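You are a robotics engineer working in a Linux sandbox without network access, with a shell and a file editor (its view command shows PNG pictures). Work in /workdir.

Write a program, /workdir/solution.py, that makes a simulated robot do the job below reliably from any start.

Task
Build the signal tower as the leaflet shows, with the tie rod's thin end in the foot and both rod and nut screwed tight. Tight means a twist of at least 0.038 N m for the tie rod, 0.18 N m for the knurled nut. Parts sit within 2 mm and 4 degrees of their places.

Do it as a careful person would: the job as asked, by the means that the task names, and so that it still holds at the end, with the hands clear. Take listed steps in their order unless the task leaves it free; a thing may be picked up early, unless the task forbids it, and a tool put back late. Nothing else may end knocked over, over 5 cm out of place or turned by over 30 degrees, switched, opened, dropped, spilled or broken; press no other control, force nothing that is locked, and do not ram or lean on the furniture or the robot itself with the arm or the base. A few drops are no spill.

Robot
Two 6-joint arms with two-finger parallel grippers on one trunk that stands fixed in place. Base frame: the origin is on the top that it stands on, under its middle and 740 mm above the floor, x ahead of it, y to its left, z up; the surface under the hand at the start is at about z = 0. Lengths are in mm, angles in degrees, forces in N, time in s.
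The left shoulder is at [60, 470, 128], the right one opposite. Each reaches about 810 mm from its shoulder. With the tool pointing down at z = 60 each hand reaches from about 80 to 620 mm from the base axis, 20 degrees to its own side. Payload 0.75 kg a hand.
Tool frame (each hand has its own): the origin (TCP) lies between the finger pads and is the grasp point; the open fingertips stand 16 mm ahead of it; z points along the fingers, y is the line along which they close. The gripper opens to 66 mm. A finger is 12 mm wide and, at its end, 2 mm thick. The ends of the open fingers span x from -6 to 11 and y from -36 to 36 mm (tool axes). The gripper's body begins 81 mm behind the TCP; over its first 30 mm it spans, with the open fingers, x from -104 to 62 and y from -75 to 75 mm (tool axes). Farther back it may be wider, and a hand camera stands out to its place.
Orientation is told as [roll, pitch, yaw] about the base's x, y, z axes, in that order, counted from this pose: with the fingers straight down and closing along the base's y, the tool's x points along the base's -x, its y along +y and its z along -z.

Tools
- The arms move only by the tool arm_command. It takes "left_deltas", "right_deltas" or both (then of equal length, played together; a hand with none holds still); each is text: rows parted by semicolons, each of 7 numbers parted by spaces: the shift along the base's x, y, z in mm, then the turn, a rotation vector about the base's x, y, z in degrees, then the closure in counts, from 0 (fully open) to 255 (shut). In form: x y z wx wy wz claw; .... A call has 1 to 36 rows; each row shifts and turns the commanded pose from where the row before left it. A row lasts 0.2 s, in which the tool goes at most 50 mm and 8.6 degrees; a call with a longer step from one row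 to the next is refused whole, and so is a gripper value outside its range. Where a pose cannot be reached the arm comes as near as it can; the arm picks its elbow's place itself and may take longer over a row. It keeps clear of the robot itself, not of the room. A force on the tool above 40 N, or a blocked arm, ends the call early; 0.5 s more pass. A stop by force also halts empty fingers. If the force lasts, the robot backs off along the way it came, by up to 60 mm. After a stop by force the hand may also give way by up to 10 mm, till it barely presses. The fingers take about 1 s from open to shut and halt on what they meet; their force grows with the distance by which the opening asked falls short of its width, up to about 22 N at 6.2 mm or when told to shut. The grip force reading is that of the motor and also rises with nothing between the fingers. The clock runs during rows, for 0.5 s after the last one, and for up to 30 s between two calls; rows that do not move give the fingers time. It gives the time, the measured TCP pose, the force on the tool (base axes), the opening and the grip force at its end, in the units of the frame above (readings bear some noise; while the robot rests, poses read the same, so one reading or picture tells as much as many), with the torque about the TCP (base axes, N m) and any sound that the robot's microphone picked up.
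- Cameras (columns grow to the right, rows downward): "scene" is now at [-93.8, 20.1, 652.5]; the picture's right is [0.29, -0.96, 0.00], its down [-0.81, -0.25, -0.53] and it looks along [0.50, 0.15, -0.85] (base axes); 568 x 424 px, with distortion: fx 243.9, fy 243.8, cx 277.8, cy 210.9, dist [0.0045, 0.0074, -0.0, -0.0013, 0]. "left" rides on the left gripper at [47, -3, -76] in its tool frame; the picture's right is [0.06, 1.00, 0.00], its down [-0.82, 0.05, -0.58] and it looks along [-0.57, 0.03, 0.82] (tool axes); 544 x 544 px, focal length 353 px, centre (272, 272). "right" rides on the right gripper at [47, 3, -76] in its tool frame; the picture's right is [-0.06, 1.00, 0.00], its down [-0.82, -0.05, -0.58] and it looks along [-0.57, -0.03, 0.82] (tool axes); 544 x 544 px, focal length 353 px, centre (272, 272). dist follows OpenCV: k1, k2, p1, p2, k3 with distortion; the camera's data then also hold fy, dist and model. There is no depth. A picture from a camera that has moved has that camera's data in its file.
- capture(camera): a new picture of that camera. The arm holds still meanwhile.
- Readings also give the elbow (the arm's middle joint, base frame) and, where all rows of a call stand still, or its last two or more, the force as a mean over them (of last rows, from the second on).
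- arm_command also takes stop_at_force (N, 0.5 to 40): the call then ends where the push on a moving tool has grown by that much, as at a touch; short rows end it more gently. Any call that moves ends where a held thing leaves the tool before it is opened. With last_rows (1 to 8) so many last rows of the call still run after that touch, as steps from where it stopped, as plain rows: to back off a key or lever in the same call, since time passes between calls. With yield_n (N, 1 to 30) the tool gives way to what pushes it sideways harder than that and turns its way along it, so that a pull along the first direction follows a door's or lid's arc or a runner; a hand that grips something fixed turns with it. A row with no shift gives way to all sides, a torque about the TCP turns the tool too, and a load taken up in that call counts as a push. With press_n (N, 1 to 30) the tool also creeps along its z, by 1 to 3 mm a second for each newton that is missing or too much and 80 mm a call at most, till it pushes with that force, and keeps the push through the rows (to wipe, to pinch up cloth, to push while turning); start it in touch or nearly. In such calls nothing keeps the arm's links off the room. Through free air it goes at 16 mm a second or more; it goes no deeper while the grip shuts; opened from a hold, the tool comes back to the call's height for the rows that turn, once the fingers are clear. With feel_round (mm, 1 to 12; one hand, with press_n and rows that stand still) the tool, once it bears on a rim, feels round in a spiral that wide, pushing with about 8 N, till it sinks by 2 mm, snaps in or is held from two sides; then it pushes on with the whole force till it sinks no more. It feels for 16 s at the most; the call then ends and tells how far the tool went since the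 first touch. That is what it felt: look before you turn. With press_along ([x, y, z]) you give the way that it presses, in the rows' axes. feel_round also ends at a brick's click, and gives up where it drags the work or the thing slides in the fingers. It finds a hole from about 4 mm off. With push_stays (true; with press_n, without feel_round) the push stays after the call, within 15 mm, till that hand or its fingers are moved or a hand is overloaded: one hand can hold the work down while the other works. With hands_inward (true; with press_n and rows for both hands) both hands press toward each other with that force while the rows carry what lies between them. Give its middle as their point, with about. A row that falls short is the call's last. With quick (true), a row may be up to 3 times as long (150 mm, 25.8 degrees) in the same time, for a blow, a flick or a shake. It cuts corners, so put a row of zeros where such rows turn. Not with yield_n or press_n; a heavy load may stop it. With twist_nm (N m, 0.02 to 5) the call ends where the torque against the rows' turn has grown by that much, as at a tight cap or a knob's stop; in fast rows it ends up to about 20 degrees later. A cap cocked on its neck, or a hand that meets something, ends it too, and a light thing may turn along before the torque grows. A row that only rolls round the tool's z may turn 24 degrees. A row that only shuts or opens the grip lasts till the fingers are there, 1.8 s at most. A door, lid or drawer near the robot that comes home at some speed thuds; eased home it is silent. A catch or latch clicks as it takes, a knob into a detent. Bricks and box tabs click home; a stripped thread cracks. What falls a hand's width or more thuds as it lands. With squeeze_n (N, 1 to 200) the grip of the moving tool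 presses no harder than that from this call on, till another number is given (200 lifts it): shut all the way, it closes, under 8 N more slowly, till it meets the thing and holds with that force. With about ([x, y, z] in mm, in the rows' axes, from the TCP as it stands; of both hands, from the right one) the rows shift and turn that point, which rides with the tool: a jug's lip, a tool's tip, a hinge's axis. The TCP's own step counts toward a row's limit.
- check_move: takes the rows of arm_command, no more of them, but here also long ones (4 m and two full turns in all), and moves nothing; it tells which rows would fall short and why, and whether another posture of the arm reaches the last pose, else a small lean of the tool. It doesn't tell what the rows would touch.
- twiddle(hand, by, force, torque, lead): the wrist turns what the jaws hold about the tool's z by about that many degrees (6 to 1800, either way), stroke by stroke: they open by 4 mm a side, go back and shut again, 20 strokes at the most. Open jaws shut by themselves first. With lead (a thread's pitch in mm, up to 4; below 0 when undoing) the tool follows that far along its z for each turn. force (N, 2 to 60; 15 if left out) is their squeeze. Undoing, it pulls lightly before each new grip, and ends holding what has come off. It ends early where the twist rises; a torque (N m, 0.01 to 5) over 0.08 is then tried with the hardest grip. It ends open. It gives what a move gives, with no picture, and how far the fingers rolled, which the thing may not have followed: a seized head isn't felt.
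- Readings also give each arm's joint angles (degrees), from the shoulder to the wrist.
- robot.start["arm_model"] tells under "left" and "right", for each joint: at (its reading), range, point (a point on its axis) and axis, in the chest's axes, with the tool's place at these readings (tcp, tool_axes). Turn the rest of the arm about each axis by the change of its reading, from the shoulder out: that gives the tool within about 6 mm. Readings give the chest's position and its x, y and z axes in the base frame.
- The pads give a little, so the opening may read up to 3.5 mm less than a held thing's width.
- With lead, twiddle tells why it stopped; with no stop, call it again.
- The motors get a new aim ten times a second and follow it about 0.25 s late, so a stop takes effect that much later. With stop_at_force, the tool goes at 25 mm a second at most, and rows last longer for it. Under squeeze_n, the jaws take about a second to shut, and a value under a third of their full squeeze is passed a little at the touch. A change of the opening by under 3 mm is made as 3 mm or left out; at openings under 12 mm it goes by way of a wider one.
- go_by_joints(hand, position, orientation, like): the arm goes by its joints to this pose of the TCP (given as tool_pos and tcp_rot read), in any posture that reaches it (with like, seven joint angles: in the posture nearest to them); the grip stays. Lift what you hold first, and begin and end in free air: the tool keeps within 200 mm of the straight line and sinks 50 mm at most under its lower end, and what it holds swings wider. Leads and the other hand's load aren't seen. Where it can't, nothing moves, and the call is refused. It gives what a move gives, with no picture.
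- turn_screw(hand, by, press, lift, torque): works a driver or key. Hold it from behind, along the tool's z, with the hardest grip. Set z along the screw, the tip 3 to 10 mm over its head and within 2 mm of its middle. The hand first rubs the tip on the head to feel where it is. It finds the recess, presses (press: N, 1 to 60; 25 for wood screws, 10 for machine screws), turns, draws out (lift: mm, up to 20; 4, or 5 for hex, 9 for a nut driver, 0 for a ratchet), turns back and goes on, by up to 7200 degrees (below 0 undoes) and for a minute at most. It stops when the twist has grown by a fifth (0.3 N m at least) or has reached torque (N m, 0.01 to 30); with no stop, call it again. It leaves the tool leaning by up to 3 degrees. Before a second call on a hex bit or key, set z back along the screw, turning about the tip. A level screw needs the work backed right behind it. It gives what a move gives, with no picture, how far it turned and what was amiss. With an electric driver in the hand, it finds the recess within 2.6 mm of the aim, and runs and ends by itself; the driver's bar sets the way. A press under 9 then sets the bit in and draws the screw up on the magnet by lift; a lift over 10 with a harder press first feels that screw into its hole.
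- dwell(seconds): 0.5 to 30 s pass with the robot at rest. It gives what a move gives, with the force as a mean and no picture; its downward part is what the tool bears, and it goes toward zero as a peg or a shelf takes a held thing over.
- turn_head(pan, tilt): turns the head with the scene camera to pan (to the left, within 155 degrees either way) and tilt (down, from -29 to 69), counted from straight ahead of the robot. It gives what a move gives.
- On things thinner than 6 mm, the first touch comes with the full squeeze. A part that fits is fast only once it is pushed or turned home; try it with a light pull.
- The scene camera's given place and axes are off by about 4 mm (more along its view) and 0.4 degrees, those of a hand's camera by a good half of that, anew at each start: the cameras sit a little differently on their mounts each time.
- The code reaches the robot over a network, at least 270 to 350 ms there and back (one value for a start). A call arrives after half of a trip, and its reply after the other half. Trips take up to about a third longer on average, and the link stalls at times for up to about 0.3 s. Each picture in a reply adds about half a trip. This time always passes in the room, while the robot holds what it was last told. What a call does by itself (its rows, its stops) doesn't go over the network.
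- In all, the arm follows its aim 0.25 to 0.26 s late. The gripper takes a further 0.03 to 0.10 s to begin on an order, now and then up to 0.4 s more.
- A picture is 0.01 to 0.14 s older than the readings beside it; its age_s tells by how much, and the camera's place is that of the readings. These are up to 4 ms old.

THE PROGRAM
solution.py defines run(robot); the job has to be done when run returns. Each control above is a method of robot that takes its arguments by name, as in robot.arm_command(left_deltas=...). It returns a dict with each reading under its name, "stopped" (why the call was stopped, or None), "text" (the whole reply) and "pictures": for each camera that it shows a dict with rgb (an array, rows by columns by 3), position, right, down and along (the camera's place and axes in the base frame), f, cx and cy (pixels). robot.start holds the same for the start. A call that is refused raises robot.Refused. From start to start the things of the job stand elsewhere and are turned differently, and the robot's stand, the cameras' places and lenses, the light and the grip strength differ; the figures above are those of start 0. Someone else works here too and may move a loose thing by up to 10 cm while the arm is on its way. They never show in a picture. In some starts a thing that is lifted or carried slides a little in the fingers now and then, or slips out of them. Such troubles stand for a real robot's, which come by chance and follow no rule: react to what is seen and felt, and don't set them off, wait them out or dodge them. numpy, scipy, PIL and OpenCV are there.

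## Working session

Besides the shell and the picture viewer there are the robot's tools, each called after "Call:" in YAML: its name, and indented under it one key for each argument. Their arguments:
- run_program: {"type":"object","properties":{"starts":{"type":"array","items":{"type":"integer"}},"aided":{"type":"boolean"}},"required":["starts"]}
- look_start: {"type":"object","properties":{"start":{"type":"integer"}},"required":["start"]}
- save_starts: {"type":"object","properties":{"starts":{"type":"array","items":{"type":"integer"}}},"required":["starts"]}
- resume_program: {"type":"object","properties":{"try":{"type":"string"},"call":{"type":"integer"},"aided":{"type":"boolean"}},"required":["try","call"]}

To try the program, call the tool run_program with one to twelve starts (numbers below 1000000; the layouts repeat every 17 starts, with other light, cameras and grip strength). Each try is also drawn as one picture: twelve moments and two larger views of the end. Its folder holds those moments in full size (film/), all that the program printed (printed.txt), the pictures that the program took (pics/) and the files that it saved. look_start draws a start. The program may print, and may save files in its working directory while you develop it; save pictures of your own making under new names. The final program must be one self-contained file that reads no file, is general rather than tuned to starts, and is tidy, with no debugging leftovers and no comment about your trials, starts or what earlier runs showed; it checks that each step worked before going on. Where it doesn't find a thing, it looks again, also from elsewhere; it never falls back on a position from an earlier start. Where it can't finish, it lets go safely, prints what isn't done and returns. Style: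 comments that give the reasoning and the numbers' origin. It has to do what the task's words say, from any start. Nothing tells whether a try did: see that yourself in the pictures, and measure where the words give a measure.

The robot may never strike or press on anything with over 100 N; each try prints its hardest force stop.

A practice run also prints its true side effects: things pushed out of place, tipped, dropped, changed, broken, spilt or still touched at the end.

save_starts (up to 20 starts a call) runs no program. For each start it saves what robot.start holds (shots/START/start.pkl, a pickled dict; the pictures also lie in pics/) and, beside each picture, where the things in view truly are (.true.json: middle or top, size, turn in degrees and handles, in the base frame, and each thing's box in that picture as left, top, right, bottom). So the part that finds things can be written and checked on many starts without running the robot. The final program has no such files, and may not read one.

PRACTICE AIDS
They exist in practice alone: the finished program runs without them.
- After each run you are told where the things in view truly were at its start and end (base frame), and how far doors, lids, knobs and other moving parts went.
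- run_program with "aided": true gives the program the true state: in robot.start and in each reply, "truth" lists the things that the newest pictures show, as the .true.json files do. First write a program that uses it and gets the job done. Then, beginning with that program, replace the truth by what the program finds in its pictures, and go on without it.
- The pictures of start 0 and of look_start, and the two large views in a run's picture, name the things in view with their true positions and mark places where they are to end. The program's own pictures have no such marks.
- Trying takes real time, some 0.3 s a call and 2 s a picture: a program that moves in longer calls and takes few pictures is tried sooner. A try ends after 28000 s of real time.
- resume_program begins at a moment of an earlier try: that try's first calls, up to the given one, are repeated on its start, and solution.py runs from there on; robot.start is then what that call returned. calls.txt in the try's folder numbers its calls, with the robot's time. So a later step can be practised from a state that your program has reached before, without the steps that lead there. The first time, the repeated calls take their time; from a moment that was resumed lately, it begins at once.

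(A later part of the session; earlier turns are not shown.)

```bash
cd /workdir; cat src/35_kit.py src/37_find.py src/40_room.py
```

```text
# ---------------------------------------------------------------------------------- the kit

# All sizes of the kit are measured in hand-camera pictures taken from many sides.
BOARD_TOP = 9.0
BOARD_HALF = np.array([140.0, 320.0])           # the wood; its short side runs along the board's x
MAT_HALF = np.array([134.0, 314.05])            # the blue mat on it
LINE_HALF = np.array([128.85, 308.8])           # the thin white line on the mat
SLOT = np.array([106.0, -178.0, 25.0])          # the middle of a rod that lies in the board's two wooden rests
RESTS_AT = [SLOT * [1, 1, 0] + Y * y for y in (52, -76)]
# The leaflet's corners, with 60 mm to spare on either side: it stands loose behind the board.
LEAFLET = np.array([(x, y, z) for x, z in ((172, 0), (275, 265), (370, 0)) for y in (-270, 270)], float)

FOOT = Shape([[(0, 0), (57.8, 0), (57.8, 14.6), (14, 17.6), (14, 33.5), (25, 33.5), (25.1, 54), (22, 54), (21.1, 52.8),
               (21.1, 47.6), (4.2, 47.6), (3, 46.5), (3, 35), (0, 35)]],
             [(57.82, 2), (57.84, 14.6), (25.1, 54), (21.1, 52.8), (21.07, 47.6), (3, 46.5), (25, 33.5)], [(25.05, 34, 53)])
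TIER = Shape([[(7, 0), (20, 0), (20.5, 6), (25, 6), (25, 33), (22, 33), (21, 32), (21, 27), (4.35, 27), (4.35, 3)]],
             [(25, 33), (20.96, 32), (16.85, 27.3), (7.3, 27.1), (4.35, 26.7), (25, 6.2), (20, 0)], [(25, 7, 32)])
BUZZER = Shape(TIER.sections, [(24.9, 33), (20.9, 32.1), (20.9, 27.2), (4.3, 26.75), (24.9, 6.2), (20, 0)], [(24.9, 7, 32)])
COVER = Shape([[(7, 0), (20, 0), (20.5, 5.7), (25, 5.7), (25.1, 15), (21, 19), (4.35, 19), (4.35, 3)]],
              [(21, 19), (25.1, 15), (25, 5.7), (4.1, 19), (20, 0)], [(25.05, 6, 15)])
NUT = Shape([[(4.2, 0), (8.5, 0), (8.5, 5), (12.6, 5), (12.6, 16), (4.2, 16)]],
            [(12.6, 16), (4.15, 16), (12.55, 5.2), (8.5, 0), (4.2, 0)], [(12.6, 6, 15)])
ROD = Shape([[(0, 0), (1.7, 0), (2.85, 1.3), (2.85, 9), (4, 9), (4, 186.7), (3.8, 203.2), (3.1, 204), (0, 204)]],
            [(2.85, 1.3), (4, 9), (3.9, 186.7), (3.75, 203.2)], [(4, 10, 186), (2.85, 2, 8), (3.8, 188, 202)])

# The leaflet's order, and where each part's underside ends up above the foot's: the rod's shoulder
# comes down on the floor of the foot's recess, and each tier adds 27 mm.
SHAPES = {"rod": ROD, "buzzer": BUZZER, "white": TIER, "blue": TIER, "green": TIER, "orange": TIER, "red": TIER,
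          "cover": COVER, "nut": NUT}
SEATS = dict(zip(SHAPES, [38.6, 48, 75, 102, 129, 156, 183, 210.3, 229.3]))
HOLE = 47.6                                     # height of the floor in which the foot's thread begins
ROD_TOP = SEATS["rod"] + ROD.height


def rectangle(half, height, step):
    """Points round a rectangle, and the outward normal at each."""
    points, normals = [], []
    for k in (0, 1):
        t = np.arange(-half[1 - k] + step, half[1 - k] - step / 2, step)
        for out in np.eye(3)[k] * np.array([[-1], [1]]):
            points.append(out * half[k] + t[:, None] * np.eye(3)[1 - k] + Z * height)
            normals.append(np.tile(out, (len(t), 1)))
    return np.vstack(points), np.vstack(normals)


def foot_outline(foot, eye):
    """Points where the foot's base borders on the mat as seen from the eye, and normals that lead off the mat."""
    out = circle(60)
    facing = out @ (eye - origin(foot)) > FOOT.radius
    return origin(foot) + out * FOOT.radius + Z * np.where(facing, 2, 14.6)[:, None], -out


def border_score(view, tones, poses, points, normals, width):
    """How well the mat ends at the points, for each of several camera poses."""
    on, off = (view.project(points + k * width * normals, poses) for k in (-1, 1))
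    step = np.clip(tones[view.index(off)] - tones[view.index(on)], -0.12, 0.12) / 0.12
    return ((step - 0.3) * (view.sees(on) & view.sees(off))).sum(-1)


def find_board(view):
    """The poses of the board and of the foot on it in a scene picture, good to a few millimetres."""
    tones = warmth(cv2.GaussianBlur(view.rgb, (0, 0), 1.5))

    def search(pose, points, normals, spans, width):
        grid = np.meshgrid(*[np.arange(-span, span + 1e-6, step) for span, step in spans])
        poses = pose @ shift(np.stack([grid[0].ravel(), grid[1].ravel(), 0 * grid[0].ravel()], 1)) @ turn(2, grid[2].ravel())
        scores = border_score(view, tones, inv(poses) @ view.pose, points, normals, width)
        return poses[scores.argmax()], scores.max() / len(points)

    border = rectangle(MAT_HALF, BOARD_TOP, 25)
    board, _ = search(shift([280, 0, 0]), *border, [(200, 20), (240, 20), (24, 4)], 20)
    board, board_score = search(board, *border, [(24, 4), (24, 4), (4, 1)], 10)
    board, _ = search(board, *rectangle(MAT_HALF, BOARD_TOP, 8), [(4, 1), (4, 1), (1, 0.2)], 3)
    foot = board @ shift(Z * BOARD_TOP)
    foot, foot_score = search(foot, *foot_outline(np.eye(4), origin(inv(foot) @ view.pose)), [(84, 6), (264, 6), (0, 1)], 12)
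    foot, _ = search(foot, *foot_outline(np.eye(4), origin(inv(foot) @ view.pose)), [(8, 1), (8, 1), (0, 1)], 5)
    return board, foot, min(board_score, foot_score)


def register(view, covariance, board, foot, rng):
    """Measure a hand camera's pose from the board's lines and, if given, the foot.

    view.pose and covariance tell what to expect. Returns the pose and its information matrix, or
    None where the picture shows too little of them.
    """
    expected, prior = view.pose, inv(covariance * 4)
    eye = origin(expected)

    def steep(points, normals):
        """Those points of the board that are seen from 30 degrees above it or more."""
        points, normals = apply(board, points), normals @ board[:3, :3].T
        keep = unit(eye - points)[:, 2] > 0.5
        return points[keep], normals[keep]

    borders = {"wood": steep(*rectangle(MAT_HALF, BOARD_TOP - 0.2, 6))}
    if foot is not None:
        borders["dark"] = foot_outline(foot, eye)
    points, normals = (np.concatenate(part)[::2] for part in zip(*borders.values()))
    borders["line"] = steep(*rectangle(LINE_HALF, BOARD_TOP, 6))
    if view.sees(view.project(points)).sum() < 10:
        return None

    # Far off, the mat's colour leads the way: draw poses, keep the best and draw closer round them.
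    x, spread = np.zeros(6), covariance * 2
    doubt = np.sqrt(np.trace(covariance[3:, 3:])) * 4.5 + np.sqrt(np.trace(covariance[:3, :3]))      # mm on the board
    tones = warmth(cv2.GaussianBlur(view.rgb, (0, 0), 1.5))
    for width in (w for w in (24, 16, 10, 6, 4, 3) if w < 1.5 * doubt):
        draws = rng.multivariate_normal(x, spread, 1000)
        scores = border_score(view, tones, expected @ twist(draws), points, normals, width)
        best = draws[np.argsort(np.einsum("ni,ij,nj->n", draws, prior, draws) - scores)[:40]]
        x, spread = best.mean(0), 1.5 * np.cov(best.T) + 0.03 * spread

    # The white line and the foot's rings have neighbours a few pixels off, so they come in last.
    trial = copy.copy(view)
    for reach in (14, 8, 5, 3, 2, 2):
        trial.pose = expected @ twist(x)
        matches = []
        for kind, (points, outward) in borders.items():
            if len(points) and kind != ("line" if reach > 3 else "dark"):
                seen, found, pixels, normals = trial.snap(points, np.cross(Z, outward), reach, kind)
                # A true stretch of edge lies about equally far off at neighbouring points.
                off = ((pixels - trial.project(points)) * normals).sum(1)
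                alike = sum(np.roll(found, k) & (np.abs(np.roll(off, k) - off) < 0.5 + reach / 10) for k in (-2, -1, 1, 2))
                matches.append((points, seen, found & (alike >= 2), pixels, normals))
        if foot is not None and reach <= 3:
            points, tangents = FOOT.edges(foot, trial, 6)
            matches.append((points, *trial.snap(points, tangents, reach)))
        points, seen, found, pixels, normals = (np.concatenate(m) for m in zip(*matches))
        points, pixels, normals = points[found], pixels[found], normals[found]
        x, r, H = descend(lambda x: ((view.project(points, expected @ twist(x)) - pixels) * normals).sum(1),
                          x, prior, max(reach / 2.5, 0.7))
    good = (np.abs(r) < 0.7).sum()
    if good < max(40, 0.45 * seen.sum(), 0.8 * found.sum()):
        return None
    return expected @ twist(x), H


# ---------------------------------------------------------------------------------- finding the parts

Part = collections.namedtuple("Part", "shape pose")

# How a part can rest, as (lean, number of headings): level, on the board's edge, on its side, upside down.
RESTS = [(0, 1), (17, 6), (33, 10), (90, 24), (163, 6), (180, 1)]
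# Hue, its tolerance and the least saturation; wood has the nut's hue and the mat the blue tier's, but paler.
COLOURS = {"red": (357, 13, 0.45), "orange": (23, 10, 0.58), "green": (138, 25, 0.35), "blue": (222, 14, 0.5), "nut": (45, 12, 0.5)}
# The coloured parts come first: their white insides would pass for a white part.
SEARCH_ORDER = [*COLOURS, "buzzer", "white", "cover", "rod"]
LOOKALIKES = {"white": COVER, "cover": TIER}
# The work top within the arms' reach as a map of 2 mm cells, at about the parts' mid height.
GRID = np.stack(np.meshgrid(np.arange(-60, 560, 2.0), np.arange(-520, 520, 2.0), [22.0]), -1)[:, :, 0]


def off_board(board, points):
    """How far the points lie outside the board's edge; < 0 on the board."""
    return (np.abs(apply(inv(board), points)[..., :2]) - BOARD_HALF).max(-1)


def floor(board, points):
    """The height of what lies under the points: the board or the table."""
    return np.where(off_board(board, points) < 0, BOARD_TOP, 0.0)


def colour_mask(view, name):
    """The free pixels that have the named part's colour."""
    hue, saturation, value = cv2.split(cv2.cvtColor(view.image ** 2, cv2.COLOR_RGB2HSV))
    if name in COLOURS:
        middle, tolerance, least = COLOURS[name]
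        mask = (np.abs(wrap(hue - middle)) < tolerance) & (saturation > least)
    else:
        mask = (saturation < 0.2) & ((value < 0.62 * view.brightness) == (name == "buzzer"))
    return mask.astype(np.float32) * view.free


def has_colour(view, name, pose):
    """Whether the named part's colour shows at this pose; a coloured tier may be mostly white from above."""
    inside = view.inside(SHAPES[name].hull(pose, -2))
    return (colour_mask(view, name) * inside).sum() > (0.22 if name in COLOURS else 0.65) * inside.sum() + 20


def likely_spots(view, names):
    """A few (name, likelihood, point) where these parts may lie: the colour is right, and edges run all ways."""
    pixels = view.project(GRID).astype(np.float32)
    free = view.sees(pixels)
    if not free.any():
        return
    x, y, width, height = cv2.boundingRect(free.astype(np.uint8))
    grid, pixels, free = (m[y:y + height, x:x + width] for m in (GRID, pixels, free))
    image, shown = cv2.remap(view.image, pixels, None, cv2.INTER_LINEAR), view.shows(grid)
    gx, gy = (cv2.Sobel(image, -1, *order, scale=1 / 8) for order in ((1, 0), (0, 1)))
    tensor = np.stack([(a * b).sum(2) for a, b in ((gx, gx), (gx, gy), (gy, gy))], -1)
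    strength = tensor[..., 0] + tensor[..., 2]
    tensor *= (free * strength / (strength ** 2 + 0.02 ** 4))[..., None]    # all edges over the grain count alike
    for name in names:
        sigma = SHAPES[name].radius / 3.5
        xx, xy, yy = cv2.split(cv2.GaussianBlur(tensor, (0, 0), sigma))
        colour = cv2.GaussianBlur(cv2.remap(colour_mask(view, name), pixels, None, cv2.INTER_LINEAR), (0, 0), sigma)
        likelihood = (xx + yy - np.hypot(xx - yy, 2 * xy)) * np.minimum(colour, 0.7) * shown
        for _ in range(3):
            row, column = np.unravel_index(likelihood.argmax(), likelihood.shape)
            if likelihood[row, column] > 0.1:
                yield name, likelihood[row, column], grid[row, column]
            cv2.circle(likelihood, (int(column), int(row)), int(3 * sigma), 0, -1)


def merit(view, shape, pose, score):
    """How well a fit agrees with a picture: its score, and how much of the edges at its place are its own."""
    own = np.zeros_like(view.free)
    own[view.index(view.project(shape.edges(pose, view, 2)[0]))] = 1
    own = cv2.dilate(own, cv2.getStructuringElement(cv2.MORPH_ELLIPSE, (7, 7)))
    edges = view.edge_maps.max(0) * view.inside(shape.hull(pose, 1))
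    return score + 0.8 * (edges * own).sum() / (edges.sum() + 1)


def best_rest(shape, view, point, board, earlier):
    """Try each way of resting near the point; returns the merit, score and pose of the best.

    earlier, a view or None, is asked as well: from two sides a lean or a flip shows best.
    """
    fits, ground = [], floor(board, point[None])[0]
    for lean, count in RESTS:
        c, s = np.abs([np.cos(np.radians(lean)), np.sin(np.radians(lean))])
        middle = view.on_plane(view.project(point[None]), ground * (1 - s * c) + shape.radius * s * 0.9 + shape.height / 2 * c)[0]
        poses = shift(middle) @ turn(2, np.arange(count) * 360 / count) @ turn(1, lean) @ shift(-Z * shape.height / 2)
        pose, score = locate(shape, poses, view, 1.1 * shape.radius, [3, 3, 3, 6], 2)
        merits = [merit(view, shape, pose, score)]
        if earlier:
            merits.append(merit(earlier, shape, *fit_shape(shape, pose, [earlier], [1.5, 1.5, 1.5, 1.5], (4, 2, 2))))
        # A part leans only where its middle overhangs the board's edge, and is seldom not upright.
        lean = angle(axis_of(pose), Z)
        odd = 0.22 * (6 < lean % 90 < 84 and off_board(board, shape.middle(pose)[None])[0] < -6) + 0.04 * (lean > 60)
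        fits.append((np.mean(merits) - odd, score, pose))
    return max(fits, key=lambda fit: fit[0])


def recognise(name, view, point, board, earlier=None):
    """The pose and score of the named part if it lies near the point; the score is 0 for its lookalike."""
    own, score, pose = best_rest(SHAPES[name], view, point, board, earlier)
    if score > 0.4 and name in LOOKALIKES and best_rest(LOOKALIKES[name], view, point, board, earlier)[0] > own:
        score = 0.0
    return pose, score


def steel(view, board):
    """How much each pixel looks like the rod (0 to 1): grey on the mat, or darker or lighter than the table round it.

    Edges do not serve here: the shiny rod's highlights are sharper than its outline.
    """
    rgb = cv2.GaussianBlur(view.rgb, (0, 0), 0.7)
    pixels = np.indices(view.free.shape)[::-1].reshape(2, -1).T
    outside = off_board(board, view.on_plane(pixels, BOARD_TOP)).reshape(view.free.shape)
    tones, light = warmth(rgb), np.clip(rgb[..., 1], 0, 255).astype(np.uint8)
    mat = (outside < -8) & (view.free > 0)
    on_mat = (tones - np.median(tones[mat])) / 0.1 - 0.2 if mat.any() else 0
    on_table = np.abs(np.log((light + 10.0) / (cv2.medianBlur(light, 51) + 10.0))) / 0.3 - 0.2
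    unlike = np.clip(on_mat * mat + on_table * (outside > 14), 0, 1) * (tones < 0.08)
    # What is hidden counts as half steel, so that a sliver of a finger next to its mask makes no rod.
    return np.where(view.free, unlike, 0.5).astype(np.float32)


def match_rod(view, image, plane, headings, size, cell):
    """Lay the rod's outline on a map of the plane; returns the best match and the pose of the rod's middle, x along it."""
    x, y = np.meshgrid(np.arange(-108, 108.1, cell), np.arange(-10, 10.1, cell))
    corners = ROD.sections[0][1:-1]
    radius = np.interp(x + ROD.height / 2, corners[:, 1], corners[:, 0], left=-cell, right=-cell)
    body = np.clip((radius - np.abs(y)) / cell + 0.5, 0, 1)
    template = ((body * 1.7 - 0.7) / body.sum()).astype(np.float32)
    matches = []
    for frame in plane @ turn(2, headings):
        votes = cv2.matchTemplate(view.flat(image, frame, size, cell), template, cv2.TM_CCORR)
        _, best, _, at = cv2.minMaxLoc(votes)
        matches.append((best, frame @ shift(np.r_[(np.array(at) - (np.array(votes.shape[::-1]) - 1) / 2) * cell, 0])))
    return max(matches, key=lambda match: match[0])


def find_rod(view, board):
    """The lying rod's pose, how well it matches (0.8 in full view), and whether its thin end was told for sure."""
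    image, middle = steel(view, board), view.on_plane(view.centre[None], 15)[0]
    _, pose = match_rod(view, image, shift(middle), np.arange(0, 180, 2.5), (620, 440), 2)

    def at_height(height):
        return shift(view.on_plane(view.project(origin(pose)[None]), height)[0] - origin(pose)) @ pose

    slot = inv(board @ shift(SLOT)) @ at_height(SLOT[2])
    on_rests = abs(slot[0, 3]) < 6 and abs(slot[1, 3]) < 100 and abs(slot[0, 0]) < 0.06
    pose = at_height(SLOT[2] if on_rests else floor(board, origin(pose)[None])[0] + ROD.radius)
    (worse, _), (score, pose) = sorted((match_rod(view, image, pose, way + np.arange(-2, 2.1, 0.25), (240, 30), 0.5)
                                        for way in (0, 180)), key=lambda match: match[0])
    pose = pose @ turn(1, 90) @ shift(-Z * ROD.height / 2)
    # The thin end lacks about a hundredth of the outline's area, so half of that is a clear lead.
    ends = apply(pose, np.array([[0, 0, -6], [0, 0, ROD.height + 6]]))
    sure = score - worse > 0.003 and view.sees(view.project(ends)).all() and norm(ends - origin(view.pose)).max() < 380
    return pose, score, sure


# ---------------------------------------------------------------------------------- free space

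def finger_corners(gap, side):
    """Corners of one finger's sections from tip to root, in the tool frame: (sections, 4, 3)."""
    #            z  x from  x to  thickness
    sections = [(18, -3, 8, 3), (8, -6, 11, 6), (-3, -8, 12, 9), (-16, -14, 17, 13), (-30, -21, 23, 18),
                (-45, -29, 29, 23), (-62, -30, 30, 30), (-78, -30, 30, 36)]
    return np.array([[(x, side * (gap / 2 + y), z) for x in (low, high) for y in (0, thick)]
                     for z, low, high, thick in sections], float)


def hand_balls(gap):
    """Balls (x, y, z, radius) that cover the hand, in the tool frame."""
    fingers = np.vstack([finger_corners(gap, side).reshape(-1, 3) for side in (-1, 1)])
    rail = [(x, y, -93, 13) for x in (-12, 12) for y in np.linspace(-64, 64, 7)]
    camera = [(50, y, z, 8) for y in (-6, 6) for z in (-80, -90)] + [(34, 0, -92, 12)]
    bracket = [(x, y, z, 12) for y in (-11, 11) for x, z in ((-88, -106), (-93, -118), (-65, -104), (-40, -102))]
    motor = [(0, 0, z, 36) for z in (-125, -160, -200)]
    return np.vstack([np.c_[fingers, np.zeros(len(fingers))], rail, camera, bracket, motor])


def shape_balls(shape, pose):
    """Balls that cover a shape's outside."""
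    if shape is ROD:
        points, radius = np.linspace(4, ROD.height - 4, 20)[:, None] * Z, ROD.radius
    else:
        a, radius = np.arange(10) * np.pi / 5, 2.0
        ring = np.c_[np.cos(a), np.sin(a), 0 * a] * (shape.radius - radius)
        points = np.r_[ring + Z * radius, ring + Z * (shape.height - radius)]
    return np.c_[apply(pose, points), np.full(len(points), radius)]


def arm_balls(arm, q, gap, load=None):
    """Centres and radii of the balls that cover an arm and its load at joint angles q."""
    elbow, _, tool = arm.links(q)
    balls = hand_balls(gap) if load is None else np.r_[hand_balls(gap), load]
    forearm = apply(elbow, np.linspace(0, 250, 6)[:, None] * Z)
    upper = origin(arm.nominal_base) + (origin(elbow) - origin(arm.nominal_base))[..., None, :] * np.array([[0.5], [0.75]])
    return np.concatenate([apply(tool, balls[:, :3]), forearm, upper], -2), np.r_[balls[:, 3], [42] * 8]


def behind(points, eyes, pose, radius, height):
    """For each eye, which of the points an upright cylinder hides, or comes within 20 mm of hiding."""
    ray, foot = eyes[:, None] - points, origin(pose) - points
    share = (ray[..., :2] * foot[:, :2]).sum(-1) / ((ray[..., :2] ** 2).sum(-1) + 1e-9)
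    share = np.clip(share, 0, np.clip((foot[:, 2] + height) / ray[..., 2], 0, 1))
    return norm((ray * share[..., None] - foot)[..., :2]) < radius + 20


TOWER = ("base", "stack", "mast")               # the cylinders that stand for the tower in a Room


class Room:
    """What the arms must keep off: upright and lying cylinders by name, the table and the leaflet."""

    def __init__(self):
        self.board = None
        # The head's post rises from a foot at the base's origin.
        self.things = {"post foot": (np.eye(4), 62, 0, 70), "post": (along(np.zeros(3), [-0.1, 0, 1]), 32, 0, 700)}

    def put(self, name, shape, pose):
        self.things[name] = (pose, shape.radius, 0, shape.height)

    def distance(self, points, ignore=()):
        d = np.full(points.shape[:-1], np.inf)
        if "floor" not in ignore:
            d = points[..., 2] - floor(self.board, points)
        # The leaflet stands at least 15 mm behind the board; it is 420 mm wide and 265 mm high and
        # leans back by 25 degrees or more. It may stand off the middle, so room beside it counts less.
        x, y, z = np.moveaxis(apply(inv(self.board), points), -1, 0)
        front = (BOARD_HALF[0] + 15 - x) * np.cos(np.radians(25)) + z * np.sin(np.radians(25))
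        d = np.minimum(d, np.maximum(front, np.maximum((np.abs(y) - 215) * 0.5, z - 270)))
        for name, (pose, radius, low, high) in self.things.items():
            if name not in ignore:
                p = apply(inv(pose), points)
                out, off = np.hypot(p[..., 0], p[..., 1]) - radius, np.maximum(low - p[..., 2], p[..., 2] - high)
                d = np.minimum(d, np.hypot(np.maximum(out, 0), np.maximum(off, 0)) + np.minimum(np.maximum(out, off), 0))
        return d


def comfort(q):
    """Degrees to the nearest joint limit or singular posture; < 0 out of reach.

    The singular ones are the stretched elbow, the straight wrist and the wrist over the shoulder.
    """
    wrist_out = origin(chain(q * [0, 1, 1, 0, 0, 0])[1])[..., 0]
    singular = np.minimum(np.minimum(q[..., 2] - 14, q[..., 4] - 10), (wrist_out - 70) / 4)
    return np.nan_to_num(np.minimum(np.minimum(q - JOINT_MIN, JOINT_MAX - q).min(-1), singular), nan=-99)


JOINT_SWEEP = np.array([1, 1, 1, 0.5, 0.5, 0.3])        # the wrist's joints sweep less room than the others


def joint_line(a, b, step=2.0):
    return np.linspace(a, b, int(np.abs((b - a) * JOINT_SWEEP).max() / step) + 2)


def find_route(start, goal, clearance, rng):
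    """The corners of a short way from start to goal whose straight legs stay clear, or None.

    It tries up to two corners, drawn at random round the two ends.
    """
    ends = np.array([start, goal])
    room_at_ends, least_comfort = clearance(ends), min(2, comfort(ends).min() - 1)

    def free(a, b):
        """Whether the leg keeps 22 mm off everything, or less near an end that is itself closer."""
        qs = joint_line(a, b)
        need = np.minimum(22, (room_at_ends - 1.5 + norm((qs[:, None] - ends) * JOINT_SWEEP)).min(1))
        return (comfort(qs) > least_comfort).all() and (clearance(qs) >= need).all()

    def cost(route):
        legs = norm(np.diff(route, axis=0) * JOINT_SWEEP)
        return legs.sum() + 10 * (legs > 0).sum()           # a halt takes as long as some 10 degrees

    if free(start, goal):
        return [goal]
    for spread in (15, 25, 35):
        draws = ends[:, None] + rng.normal(size=(2, 80, 6)) * rng.uniform(3, spread, (2, 80, 1)) * [1, 1, 1, 1, 1, 0]
        outs, ins = ([end] + [q for q in near if free(end, q)] for end, near in zip(ends, draws))
        for route in sorted(([start, a, b, goal] for a in outs for b in ins), key=cost)[:400]:
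            if free(route[1], route[2]):
                return [b for a, b in zip(route, route[1:]) if (a != b).any()]
    return None
```

```bash
cd /workdir; cat src/50_robot.py src/60_survey.py
```

```text
# ---------------------------------------------------------------------------------- moving and looking

# Points whose hull hides what a finger hides in its own camera's picture; y counts from its pad.
FINGER_OUTLINE = np.array([(9, 0, 18), (-3, 0, 18), (-12, -1, -60), (-13, -1, -74), (26, -1, -40), (26, 45, -55), (-13, 45, -74)])


def tool_pose(point, heading, lean):
    """The tool at a point, leaning from straight down: its camera on top for lean > 0, below for
    lean < 0. The hand's back lies toward the heading for lean > 0. Arguments may be arrays."""
    return shift(point) @ turn(2, heading) @ turn(1, lean) @ POINTING_DOWN


def claw_for(gap):
    return int(round(255 * (1 - gap / 66)))


class Workplace:
    """The robot with what it knows about itself and about the room."""

    def __init__(self, robot):
        self.robot = robot
        self.rng = np.random.default_rng(0)
        self.arms = [Arm("left"), Arm("right")]
        self.room = Room()
        self.landmark = None                # the foot, as long as nothing has touched it
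        self.hint = None                    # where to look first for a part that is missing
        self.casts = {camera: colour_cast(picture) for camera, picture in robot.start["pictures"].items()}
        self.read(robot.start)
        self.open_views = {arm: self.hand_view(arm, robot.start["pictures"][arm.name]) for arm in self.arms}

    def read(self, reply):
        self.reply = reply
        for arm in self.arms:
            T = shift(np.array(reply[arm.name + "_tool_pos"], float))
            T[:3, :3] = Rotation.from_euler("xyz", reply[arm.name + "_tcp_rot"], degrees=True).as_matrix()
            arm.q = arm.read_joints(T @ POINTING_DOWN)
            arm.gap = reply[arm.name + "_finger_gap"]
        return reply

    def other(self, arm):
        return self.arms[arm is self.arms[0]]

    # ---- free space

    def clearance(self, arm, qs, gap=None, ignore=(), above=-np.inf):
        """The least distance of the arm from anything else, for each posture: with its load, or empty at a gap.

        With above, all up to that height counts as taken: a part may lie where it was not seen.
        """
        load = shape_balls(*arm.load) if arm.load and gap is None else None
        centres, radii = arm_balls(arm, qs, gap or arm.gap, load)
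        least = (np.minimum(self.room.distance(centres, ignore), centres[..., 2] - above) - radii).min(-1)
        if "arm" not in ignore:
            other = self.other(arm)
            theirs, their_radii = arm_balls(other, other.q, other.gap)
            near = norm(centres[..., -9:-8, :] - theirs).min(-1) < 450
            apart = norm(centres[near][:, :, None] - theirs) - radii[:, None] - their_radii
            least[near] = np.minimum(least[near], apart.min((1, 2), initial=np.inf))
        # The arm's own base is a block about 110 mm in radius, up to a little over the shoulder.
        own = centres[..., :-8, :] - origin(arm.nominal_base)
        return np.minimum(least, (np.maximum(norm(own[..., :2]) - 110, own[..., 2] - 40) - radii[:-8]).min(-1))

    def rate(self, arm, paths, gap, ignore=()):
        """The worth of each path of tool poses (paths, steps, 4, 4) for an open hand; -inf where it cannot be gone."""
        qs = arm.joints(paths)
        ease, worth = comfort(qs).min(1), np.full(len(paths), -np.inf)
        fit = (ease > 3) & (np.abs(np.diff(qs, axis=1)).max((1, 2)) < 60)
        if fit.any():
            qs = qs[fit]
            room = self.clearance(arm, qs, gap, ("arm", "floor", *ignore)).min(1)
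            centres, radii = arm_balls(arm, qs, gap)
            height = (centres[..., 2] - radii - floor(self.room.board, centres)).min((1, 2))
            way = norm((qs[:, 0] - arm.q) * JOINT_SWEEP)
            value = np.minimum(ease[fit], 25) + 2 * np.minimum(room, 18) + 3 * np.minimum(height, 4) - way / 12
            worth[fit] = np.where((room > 2.5) & (height > 0), value, -np.inf)
        return worth

    # ---- motion

    def command_joints(self, arm, q):
        """Set the commanded pose outright, so that it is known again; q must be near and in free air."""
        T = arm.resting(q)
        rpy = Rotation.from_matrix((T @ inv(POINTING_DOWN))[:3, :3]).as_euler("xyz", degrees=True)
        like = np.insert(q * [-arm.side, 1, 1, -arm.side, 1, -arm.side], 2, 0)     # the left arm counts three joints backward
        self.read(self.robot.go_by_joints(hand=arm.name, position=origin(T).tolist(), orientation=rpy.tolist(), like=like.tolist()))
        arm.command, arm.command_known = T, True

    def send(self, arm, poses, claw=None, **options):
        """Command nominal poses, a row each, and then the claw; returns why the robot stopped early, or None."""
        step = untwist(inv(arm.command) @ poses[0])
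        lead_in = between(arm.command, poses[0], int(max(norm(step[:3]) / 45, norm(step[3:]) / 8)) + 1)[1:-1]
        steps = [(T, arm.claw) for T in [*lead_in, *poses]] + ([] if claw is None else [(poses[-1], claw)])
        for first in range(0, len(steps), 36):
            rows = []
            for T, arm.claw in steps[first:first + 36]:
                row = np.r_[origin(T) - origin(arm.command), untwist(T @ inv(arm.command))[3:]]
                rows.append(" ".join(f"{v:.4f}" for v in row) + f" {arm.claw}")
                arm.command = T
            reply = self.read(self.robot.arm_command(**{arm.name + "_deltas": ";".join(rows)}, **options))
            if reply["stopped"]:
                # A stop leaves the command somewhere in the dead band round the pose reached.
                arm.command, arm.command_known = arm.resting(arm.q), False
            if arm.load and arm.gap < 1.4 * arm.load.shape.radius:
                arm.load, self.hint = None, origin(arm.tool())
                raise Failed("the part slipped out of the fingers")
            if reply["stopped"]:
                return reply["stopped"]
        return None

    def follow(self, arm, qs, pace=40.0, **options):
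        """Move through a dense line of postures at up to pace mm a row, easing in and out.

        Each joint is commanded ahead by its sag and by its dead band in the way it is going.
        """
        tools = chain(qs)[2]
        steps = untwist(inv(tools[:-1]) @ tools[1:])
        # Rows may turn by 8.6 degrees; a margin is left for the lead that is added below.
        cost = np.maximum(norm(steps[:, :3]) / pace, np.maximum(norm(steps[:, 3:]), np.abs(np.diff(qs, axis=0)).max(1)) / 7)
        travelled = np.r_[0, np.cumsum(cost + 1e-6)]
        speeds = np.ones(int(travelled[-1] - 0.8) + 3 if travelled[-1] > 0.8 else 2)
        speeds[[0, -1]] = 0.4
        marks = np.r_[0, np.cumsum(speeds)] / speeds.sum() * travelled[-1]
        qs = np.stack([np.interp(marks, travelled, column) for column in qs.T], 1)
        sag, band = sag_and_friction(qs)
        # A joint at rest keeps its lead; one that rests with more than the usual lead needs that much.
        lead, aims = arm.read_joints(arm.command) - arm.q + sag[0], []
        for k in range(1, len(qs)):
            way = np.sign(qs[k] - qs[k - 1]) * (np.abs(qs[k] - qs[k - 1]) > 0.005)
            needed = np.clip(way * lead, band[k], band[k] + 0.6) if np.abs(qs[k] - qs[0]).max() < 8 else band[k]
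            lead = np.where(way == 0, lead, way * needed)
            aims.append(qs[k] - sag[k] + lead)
        return self.send(arm, arm.nominal_base @ chain(np.array(aims))[2], **options)

    def travel(self, arm, q, ignore=()):
        """Go to a posture through free air."""
        if not arm.command_known:
            self.command_joints(arm, arm.q)
        route = find_route(arm.q, q, lambda qs: self.clearance(arm, qs, ignore=ignore, above=45), self.rng)
        if route is None:
            raise Failed(f"no free way for the {arm.name} arm")
        for corner in route:
            stop = self.follow(arm, joint_line(arm.q, corner, 1.0))
            if stop:
                raise Failed(f"the {arm.name} arm was stopped on its way: {stop}")

    def straight(self, arm, T, pace=20.0, **options):
        """Move the tool straight to T; returns why it stopped early, or None."""
        qs = arm.joints(between(arm.tool(), T, 30))
        if np.isnan(qs).any():
            raise Failed(f"the {arm.name} arm does not reach")
        return self.follow(arm, qs, pace, **options)

    def settle(self, arm, point, target, tolerance, height_tolerance=1.5, tries=8):
        """Bring a point of the tool frame to the target, by the three big joints alone.

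        The wrist's joints stick and then jump by half a degree, so they are left at rest; so is
        any big joint that need not move. Returns the error left.
        """
        def place(q):
            return apply(arm.tool(np.r_[q, arm.q[3:]]), point[None])[0]

        for attempt in range(tries + 1):
            now, J = jacobian(place, arm.q[:3])
            error = target - now
            if attempt == tries or norm(error[:2]) < tolerance and abs(error[2]) < height_tolerance:
                return error
            scale = 1 / np.array([tolerance, tolerance, height_tolerance])
            options = []
            for used in ([0], [1], [2], [0, 1], [0, 2], [1, 2], [0, 1, 2]):
                step = np.zeros(6)
                step[used] = np.linalg.lstsq(J[:, used] * scale[:, None], error * scale, rcond=None)[0]
                # A joint that moves comes to rest some 0.08 degrees off.
                cost = (((error - J @ step[:3]) * scale) ** 2).sum() + ((0.08 * J[:, used] * scale[:, None]) ** 2).sum()
                options.append((cost if cost > 0 else 0, step))
            self.follow(arm, np.array([arm.q, arm.q + min(options, key=lambda o: o[0])[1]]), 10)

    def grip(self, arm, gap):
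        """Open the fingers to a gap, or shut them with gap 0; returns the opening reached."""
        if claw_for(gap) != arm.claw:
            self.send(arm, [arm.resting(arm.q)], claw_for(gap))
        return arm.gap

    def park(self, arm):
        """Fold the arm up at its own side, out of the cameras' and the other arm's way."""
        q = np.array([-5 * arm.side, -25, 115, 0, 70, np.clip(arm.q[5], -120, 120)])
        if np.abs(q - arm.q).max() > 5:
            self.travel(arm, q)

    # ---- pictures

    def hand_view(self, arm, picture):
        """A hand camera's view, placed by the arm's model, with the fingers left out."""
        view = View(picture, self.casts[arm.name])
        view.q = arm.read_joints(view.pose @ inv(arm.nominal_seat))
        view.pose = arm.camera(view.q, arm.errors)
        for side in (-1, 1):
            view.hide(apply(arm.tool(view.q), (FINGER_OUTLINE + Y * arm.gap / 2) * [1, side, 1]))
        view.free = cv2.erode(view.free, np.ones((7, 7), np.uint8))
        return view

    def look(self, arm):
        """A picture of the hand's camera; where it shows the board, it also refines the arm's model."""
        view = self.hand_view(arm, self.robot.capture(camera=arm.name)["pictures"][arm.name])
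        other = self.other(arm)
        centres, radii = arm_balls(other, other.q, other.gap)
        for group in (slice(0, -8), slice(-9, -2)):          # its hand, its forearm
            view.hide((centres[group, None] + (radii[group, None, None] + 8) * np.r_[np.eye(3), -np.eye(3)]).reshape(-1, 3))
        background = view.copy()
        for name, (pose, radius, low, high) in self.room.things.items():
            if self.landmark is None or name not in TOWER:
                background.hide(cylinder_hull(pose, radius + 2, low, high))
        if arm.load:
            background.hide(arm.load.shape.hull(arm.tool() @ arm.load.pose, 3))
        sighting = register(background, arm.expect_camera(view.q)[1], self.room.board, self.landmark, self.rng)
        view.registered = sighting is not None
        if view.registered:
            arm.learn(view.q, *sighting)
            view.pose = arm.camera(view.q, arm.errors)
        return view

    def viewpoints(self, arm, targets, near, far, slant):
        """Free postures whose camera looks at one of the targets from within slant degrees of straight above."""
        count, draw = len(targets), self.rng.uniform
        cameras = (shift(targets) @ turn(2, draw(0, 360, count)) @ turn(1, 180 - slant * draw(0, 1, count) ** 0.5)
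                   @ turn(2, draw(0, 360, count)) @ shift(-Z * draw(near, far, (count, 1))))
        qs = arm.joints(cameras @ inv(arm.seat()))
        qs = qs[comfort(qs) > 6]
        return qs[self.clearance(arm, qs, above=45) > 30]

    def watch(self, points, weights, near=240, far=340, slant=30):
        """Take the hand-camera picture that shows the most of the weighted points for the least travel."""
        options = []
        for arm in self.arms:
            if not arm.load:
                qs = self.viewpoints(arm, self.rng.choice(points, 500, p=weights / weights.sum()), near, far, slant)
                shown = self.open_views[arm].shows(points, arm.camera(qs, arm.errors))
                for pose, radius, low, high in (self.room.things[name] for name in ("post", *TOWER) if name in self.room.things):
                    shown &= ~behind(points, origin(arm.camera(qs, arm.errors)), pose, radius, high)
                worth = shown @ weights / weights.sum() * (1 - norm((qs - arm.q) * JOINT_SWEEP) / 600)
                options += [(w, arm, q) for w, q in zip(worth, qs)]
        if not options:
            raise Failed("no hand is free to look")
        _, arm, q = max(options, key=lambda option: option[0])
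        self.park(self.other(arm))
        self.grip(arm, 66)
        self.travel(arm, q)
        return self.look(arm)


# ---------------------------------------------------------------------------------- knowing where things are

class Survey(Workplace):
    """Keeps track of the tower and of the loose parts."""

    def __init__(self, robot):
        super().__init__(robot)
        self.tower = None                   # the pose of the foot's underside
        self.built = []                     # names of the parts that are on it
        self.done = []                      # and of those that are also screwed tight, if they need it
        self.parts = {}                     # the loose parts whose places are known, by name
        self.seen_in = {}                   # the view that last showed each of them
        self.rod_is_sure = False            # whether the loose rod's thin end is known

    # ---- the tower

    def set_tower(self, point):
        self.tower = shift([*point[:2], BOARD_TOP])
        top = max([FOOT.height] + [SEATS[name] + SHAPES[name].height for name in self.built[1:8]])
        self.room.things.update(base=(self.tower, FOOT.radius, 0, 18), stack=(self.tower, TIER.radius + 1, 0, top))
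        self.room.things.pop("mast", None)
        if self.built:
            self.room.things["mast"] = (self.tower, NUT.radius if "nut" in self.built else ROD.radius, 0, ROD_TOP + 10)

    def tower_shape(self):
        """The tower as far as it is built; the shiny rod and the nut, whose heights vary, are left out."""
        return Shape.stack([(FOOT, 0)] + [(SHAPES[name], SEATS[name]) for name in self.built[1:8]])

    def see_tower(self, view, reach=20):
        """Measure the tower in a view: it is loose, and a touch moves it. Returns its pose, or None."""
        shape, spread = self.tower_shape(), [3, 3, 1, 0.2]
        pose, score = fit_shape(shape, self.tower, [view], spread)
        if score < 0.6:
            pose, score = max((pose, score), locate(shape, [self.tower], view, reach, spread), key=lambda fit: fit[1])
        trace("tower", round(score, 2), origin(pose) - origin(self.tower), axis_of(pose)[:2] * 57.3)  # dev
        if score < 0.4:
            return None
        self.set_tower(origin(pose))
        return pose

    def find_kit(self):
        """Find the board and the foot with the scene camera."""
        for pan, tilt in ((0, 62), (0, 50), (20, 58), (-20, 58)):
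            self.read(self.robot.turn_head(pan=pan, tilt=tilt))
            board, foot, score = find_board(View(self.robot.capture(camera="scene")["pictures"]["scene"], self.casts["scene"]))
            if score > 0.25:
                return board, origin(foot)
        raise Failed("the board and the foot were not found")

    def calibrate(self, arm):
        """Look at the board from many postures until the arm's model is good; returns the views."""
        board, foot, side = origin(self.room.board), origin(self.tower), Y * arm.side
        # First the board's far end and its near edge, which fix all six ways a camera can be off; then the foot.
        aims = [(board + 60 * X + 300 * side, 300, 20), (board - 120 * X + 300 * side, 300, 20), (board - 120 * X + 130 * side, 300, 20),
                (board + 70 * X + 130 * side, 300, 20), (foot, 240, 35), (foot, 200, 40), (foot, 260, 40)]
        views = []
        for target, distance, slant in aims * 2:
            qs = self.viewpoints(arm, np.tile(target, (600, 1)), 0.9 * distance, 1.1 * distance, slant)
            qs = qs[np.argsort(np.abs(qs - arm.q).max(1))[:40]]
            # The posture about which the model knows least, without going far for it.
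            gains = [np.linalg.slogdet(arm.expect_camera(q)[1])[1] - np.abs(q - arm.q).max() / 25 for q in qs]
            if gains:
                self.travel(arm, qs[np.argmax(gains)])
                views.append(self.look(arm))
            for view in views:
                view.pose = arm.camera(view.q, arm.errors)
            if self.landmark is None and len(arm.sightings) >= 4 and target is foot and self.see_tower(views[-1]) is not None:
                self.set_tower(origin(fit_shape(FOOT, self.tower, views[2:], [2, 2, 0.05, 0.02])[0]))
                self.landmark = self.tower
            if len(arm.sightings) >= len(aims) and self.landmark is not None:
                self.park(arm)
                return views
        raise Failed(f"the {arm.name} camera could not be calibrated on the board")

    def prepare(self):
        """Find the board, which fixes the frame of the whole job, calibrate both arms on it and find the parts."""
        self.room.board = find_board(View(self.robot.start["pictures"]["scene"], self.casts["scene"]))[0]
        for arm in self.arms:
            self.park(arm)
        self.room.board, foot = self.find_kit()
        self.set_tower(foot)
        for k, point in enumerate(apply(self.room.board, np.array(RESTS_AT))):
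            self.room.things[f"rest {k}"] = (along(point + Z * 20, X @ self.room.board[:3, :3].T), 8, -17, 17)
        views = [view for arm in self.arms for view in self.calibrate(arm)]
        self.landmark = None
        self.scan(views)
        self.search("rod", views)

    # ---- the loose parts

    def note(self, name, pose, view):
        self.parts[name], self.seen_in[name] = Part(SHAPES[name], pose), view
        self.room.put(name, *self.parts[name])
        trace("found", name, apply(inv(self.room.board), SHAPES[name].middle(pose)[None])[0], round(angle(axis_of(pose), Z)))  # dev

    def forget(self, name):
        if name in self.parts:
            self.hint = SHAPES[name].middle(self.parts.pop(name).pose)
            del self.room.things[name]

    def missing(self):
        return [name for name in SEARCH_ORDER if name not in self.parts and name not in self.built]

    def uncluttered(self, view, wanted=None):
        """A copy of the view without the robot, the leaflet, the tower and the known parts other than the wanted one."""
        view = view.copy()
        for name, (pose, radius, low, high) in self.room.things.items():
            if name != wanted and not name.startswith("rest"):
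                for z in np.arange(low, high, 100.0):       # in pieces, as the top may lie behind the camera
                    view.hide(cylinder_hull(pose, radius + 2, z, min(z + 100, high)))
        for arm in self.arms:
            view.hide(cylinder_hull(shift(origin(arm.nominal_base) * [1, 1, 0]), 112, 0, 130))
        view.hide(apply(self.room.board, LEAFLET))
        return view

    def scan(self, views):
        """Look through pictures for the parts that are missing."""
        board, names = self.room.board, [name for name in self.missing() if name != "rod"]
        spots = [(*spot, view) for view in views for spot in likely_spots(self.uncluttered(view), names)] if names else []
        for name in names:
            best = (0.6, None, None)
            for _, _, point, view in sorted((spot for spot in spots if spot[0] == name), key=lambda spot: -spot[1]):
                clear = self.uncluttered(view)
                if best[0] < 0.75 and clear.sees(clear.project(point[None]))[0]:
                    pose, score = recognise(name, clear, point, board)
                    middle = SHAPES[name].middle(pose)[None]
                    if score > best[0] and has_colour(clear, name, pose) and clear.sees(clear.project(middle))[0]:
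                        best = (score, pose, clear)
            if best[1] is not None:
                self.note(name, *best[1:])
        if "rod" not in self.built and not ("rod" in self.parts and self.rod_is_sure):
            for view in reversed(views):
                pose, score, sure = find_rod(self.uncluttered(view, "rod"), board)
                if score > 0.4 and (sure or "rod" not in self.parts or len(views) == 1):
                    self.note("rod", pose, view)
                    self.rod_is_sure = sure
                    if sure:
                        break

    def search(self, name, views=()):
        """Look round until the named part is known, and the others too if a few looks will do: they are in the way."""
        points = GRID[::10, ::10].reshape(-1, 3)
        points = points[(self.room.distance(points, ("floor", *self.parts)) > 5) & (norm(np.abs(points[:, :2]) - SHOULDER[:2]) > 130)]
        weights = np.exp(-np.maximum(off_board(self.room.board, points), 0) / 60)
        if self.hint is not None:
            weights += 30 * np.exp(-(norm((points - self.hint)[:, :2]) / 100) ** 2)
        for view in views:
            weights[view.shows(points)] *= 0.1
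        for attempt in range(20):
            if name == "rod" and name in self.parts and not self.rod_is_sure:
                # Only a part of it may have been seen, so look at its line well beyond both ends.
                line = apply(self.parts[name].pose, np.linspace(-40, ROD.height + 40, 15)[:, None] * Z)
                view = self.watch(line, np.ones(len(line)), 230, 300, 20)
                self.forget(name)
            elif name not in self.parts or self.missing() and attempt < 8:
                view = self.watch(points, weights)
            else:
                return
            self.scan([view])
            weights[view.shows(points)] *= 0.1
            if attempt == 12 and name not in self.parts:    # another part may have been taken for it, or noted in its place
                for other in list(self.parts):
                    self.forget(other)
        raise Failed(f"the {name} was not found")

    def confirm(self, name, view):
        """Measure a part anew in a close view; if it is no longer there, forget it and look for it in that view."""
        shape, pose = self.parts[name]
        middle, clear = shape.middle(pose), self.uncluttered(view, name)
        if shape is ROD:
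            # This view does not show both ends, so only the rod's line is taken from it.
            seen, score, _ = find_rod(clear, self.room.board)
            way = axis_of(seen) * np.sign(axis_of(seen) @ axis_of(pose))
            now = origin(seen) + way * ((middle - origin(seen)) @ way)
            there = score > 0.2 and norm(now - middle) < 4 and angle(way, axis_of(pose)) < 3
            seen = along(now - way * ROD.height / 2, way)
        else:
            seen, score = recognise(name, clear, middle, self.room.board, self.seen_in[name])
            there = score > 0.45 and norm(shape.middle(seen) - middle) < 12
        trace("confirm", name, round(score, 2), shape.middle(seen) - middle, there)  # dev
        if there:
            self.note(name, seen, clear)
        else:
            self.forget(name)
            self.scan([view])
        return there
```

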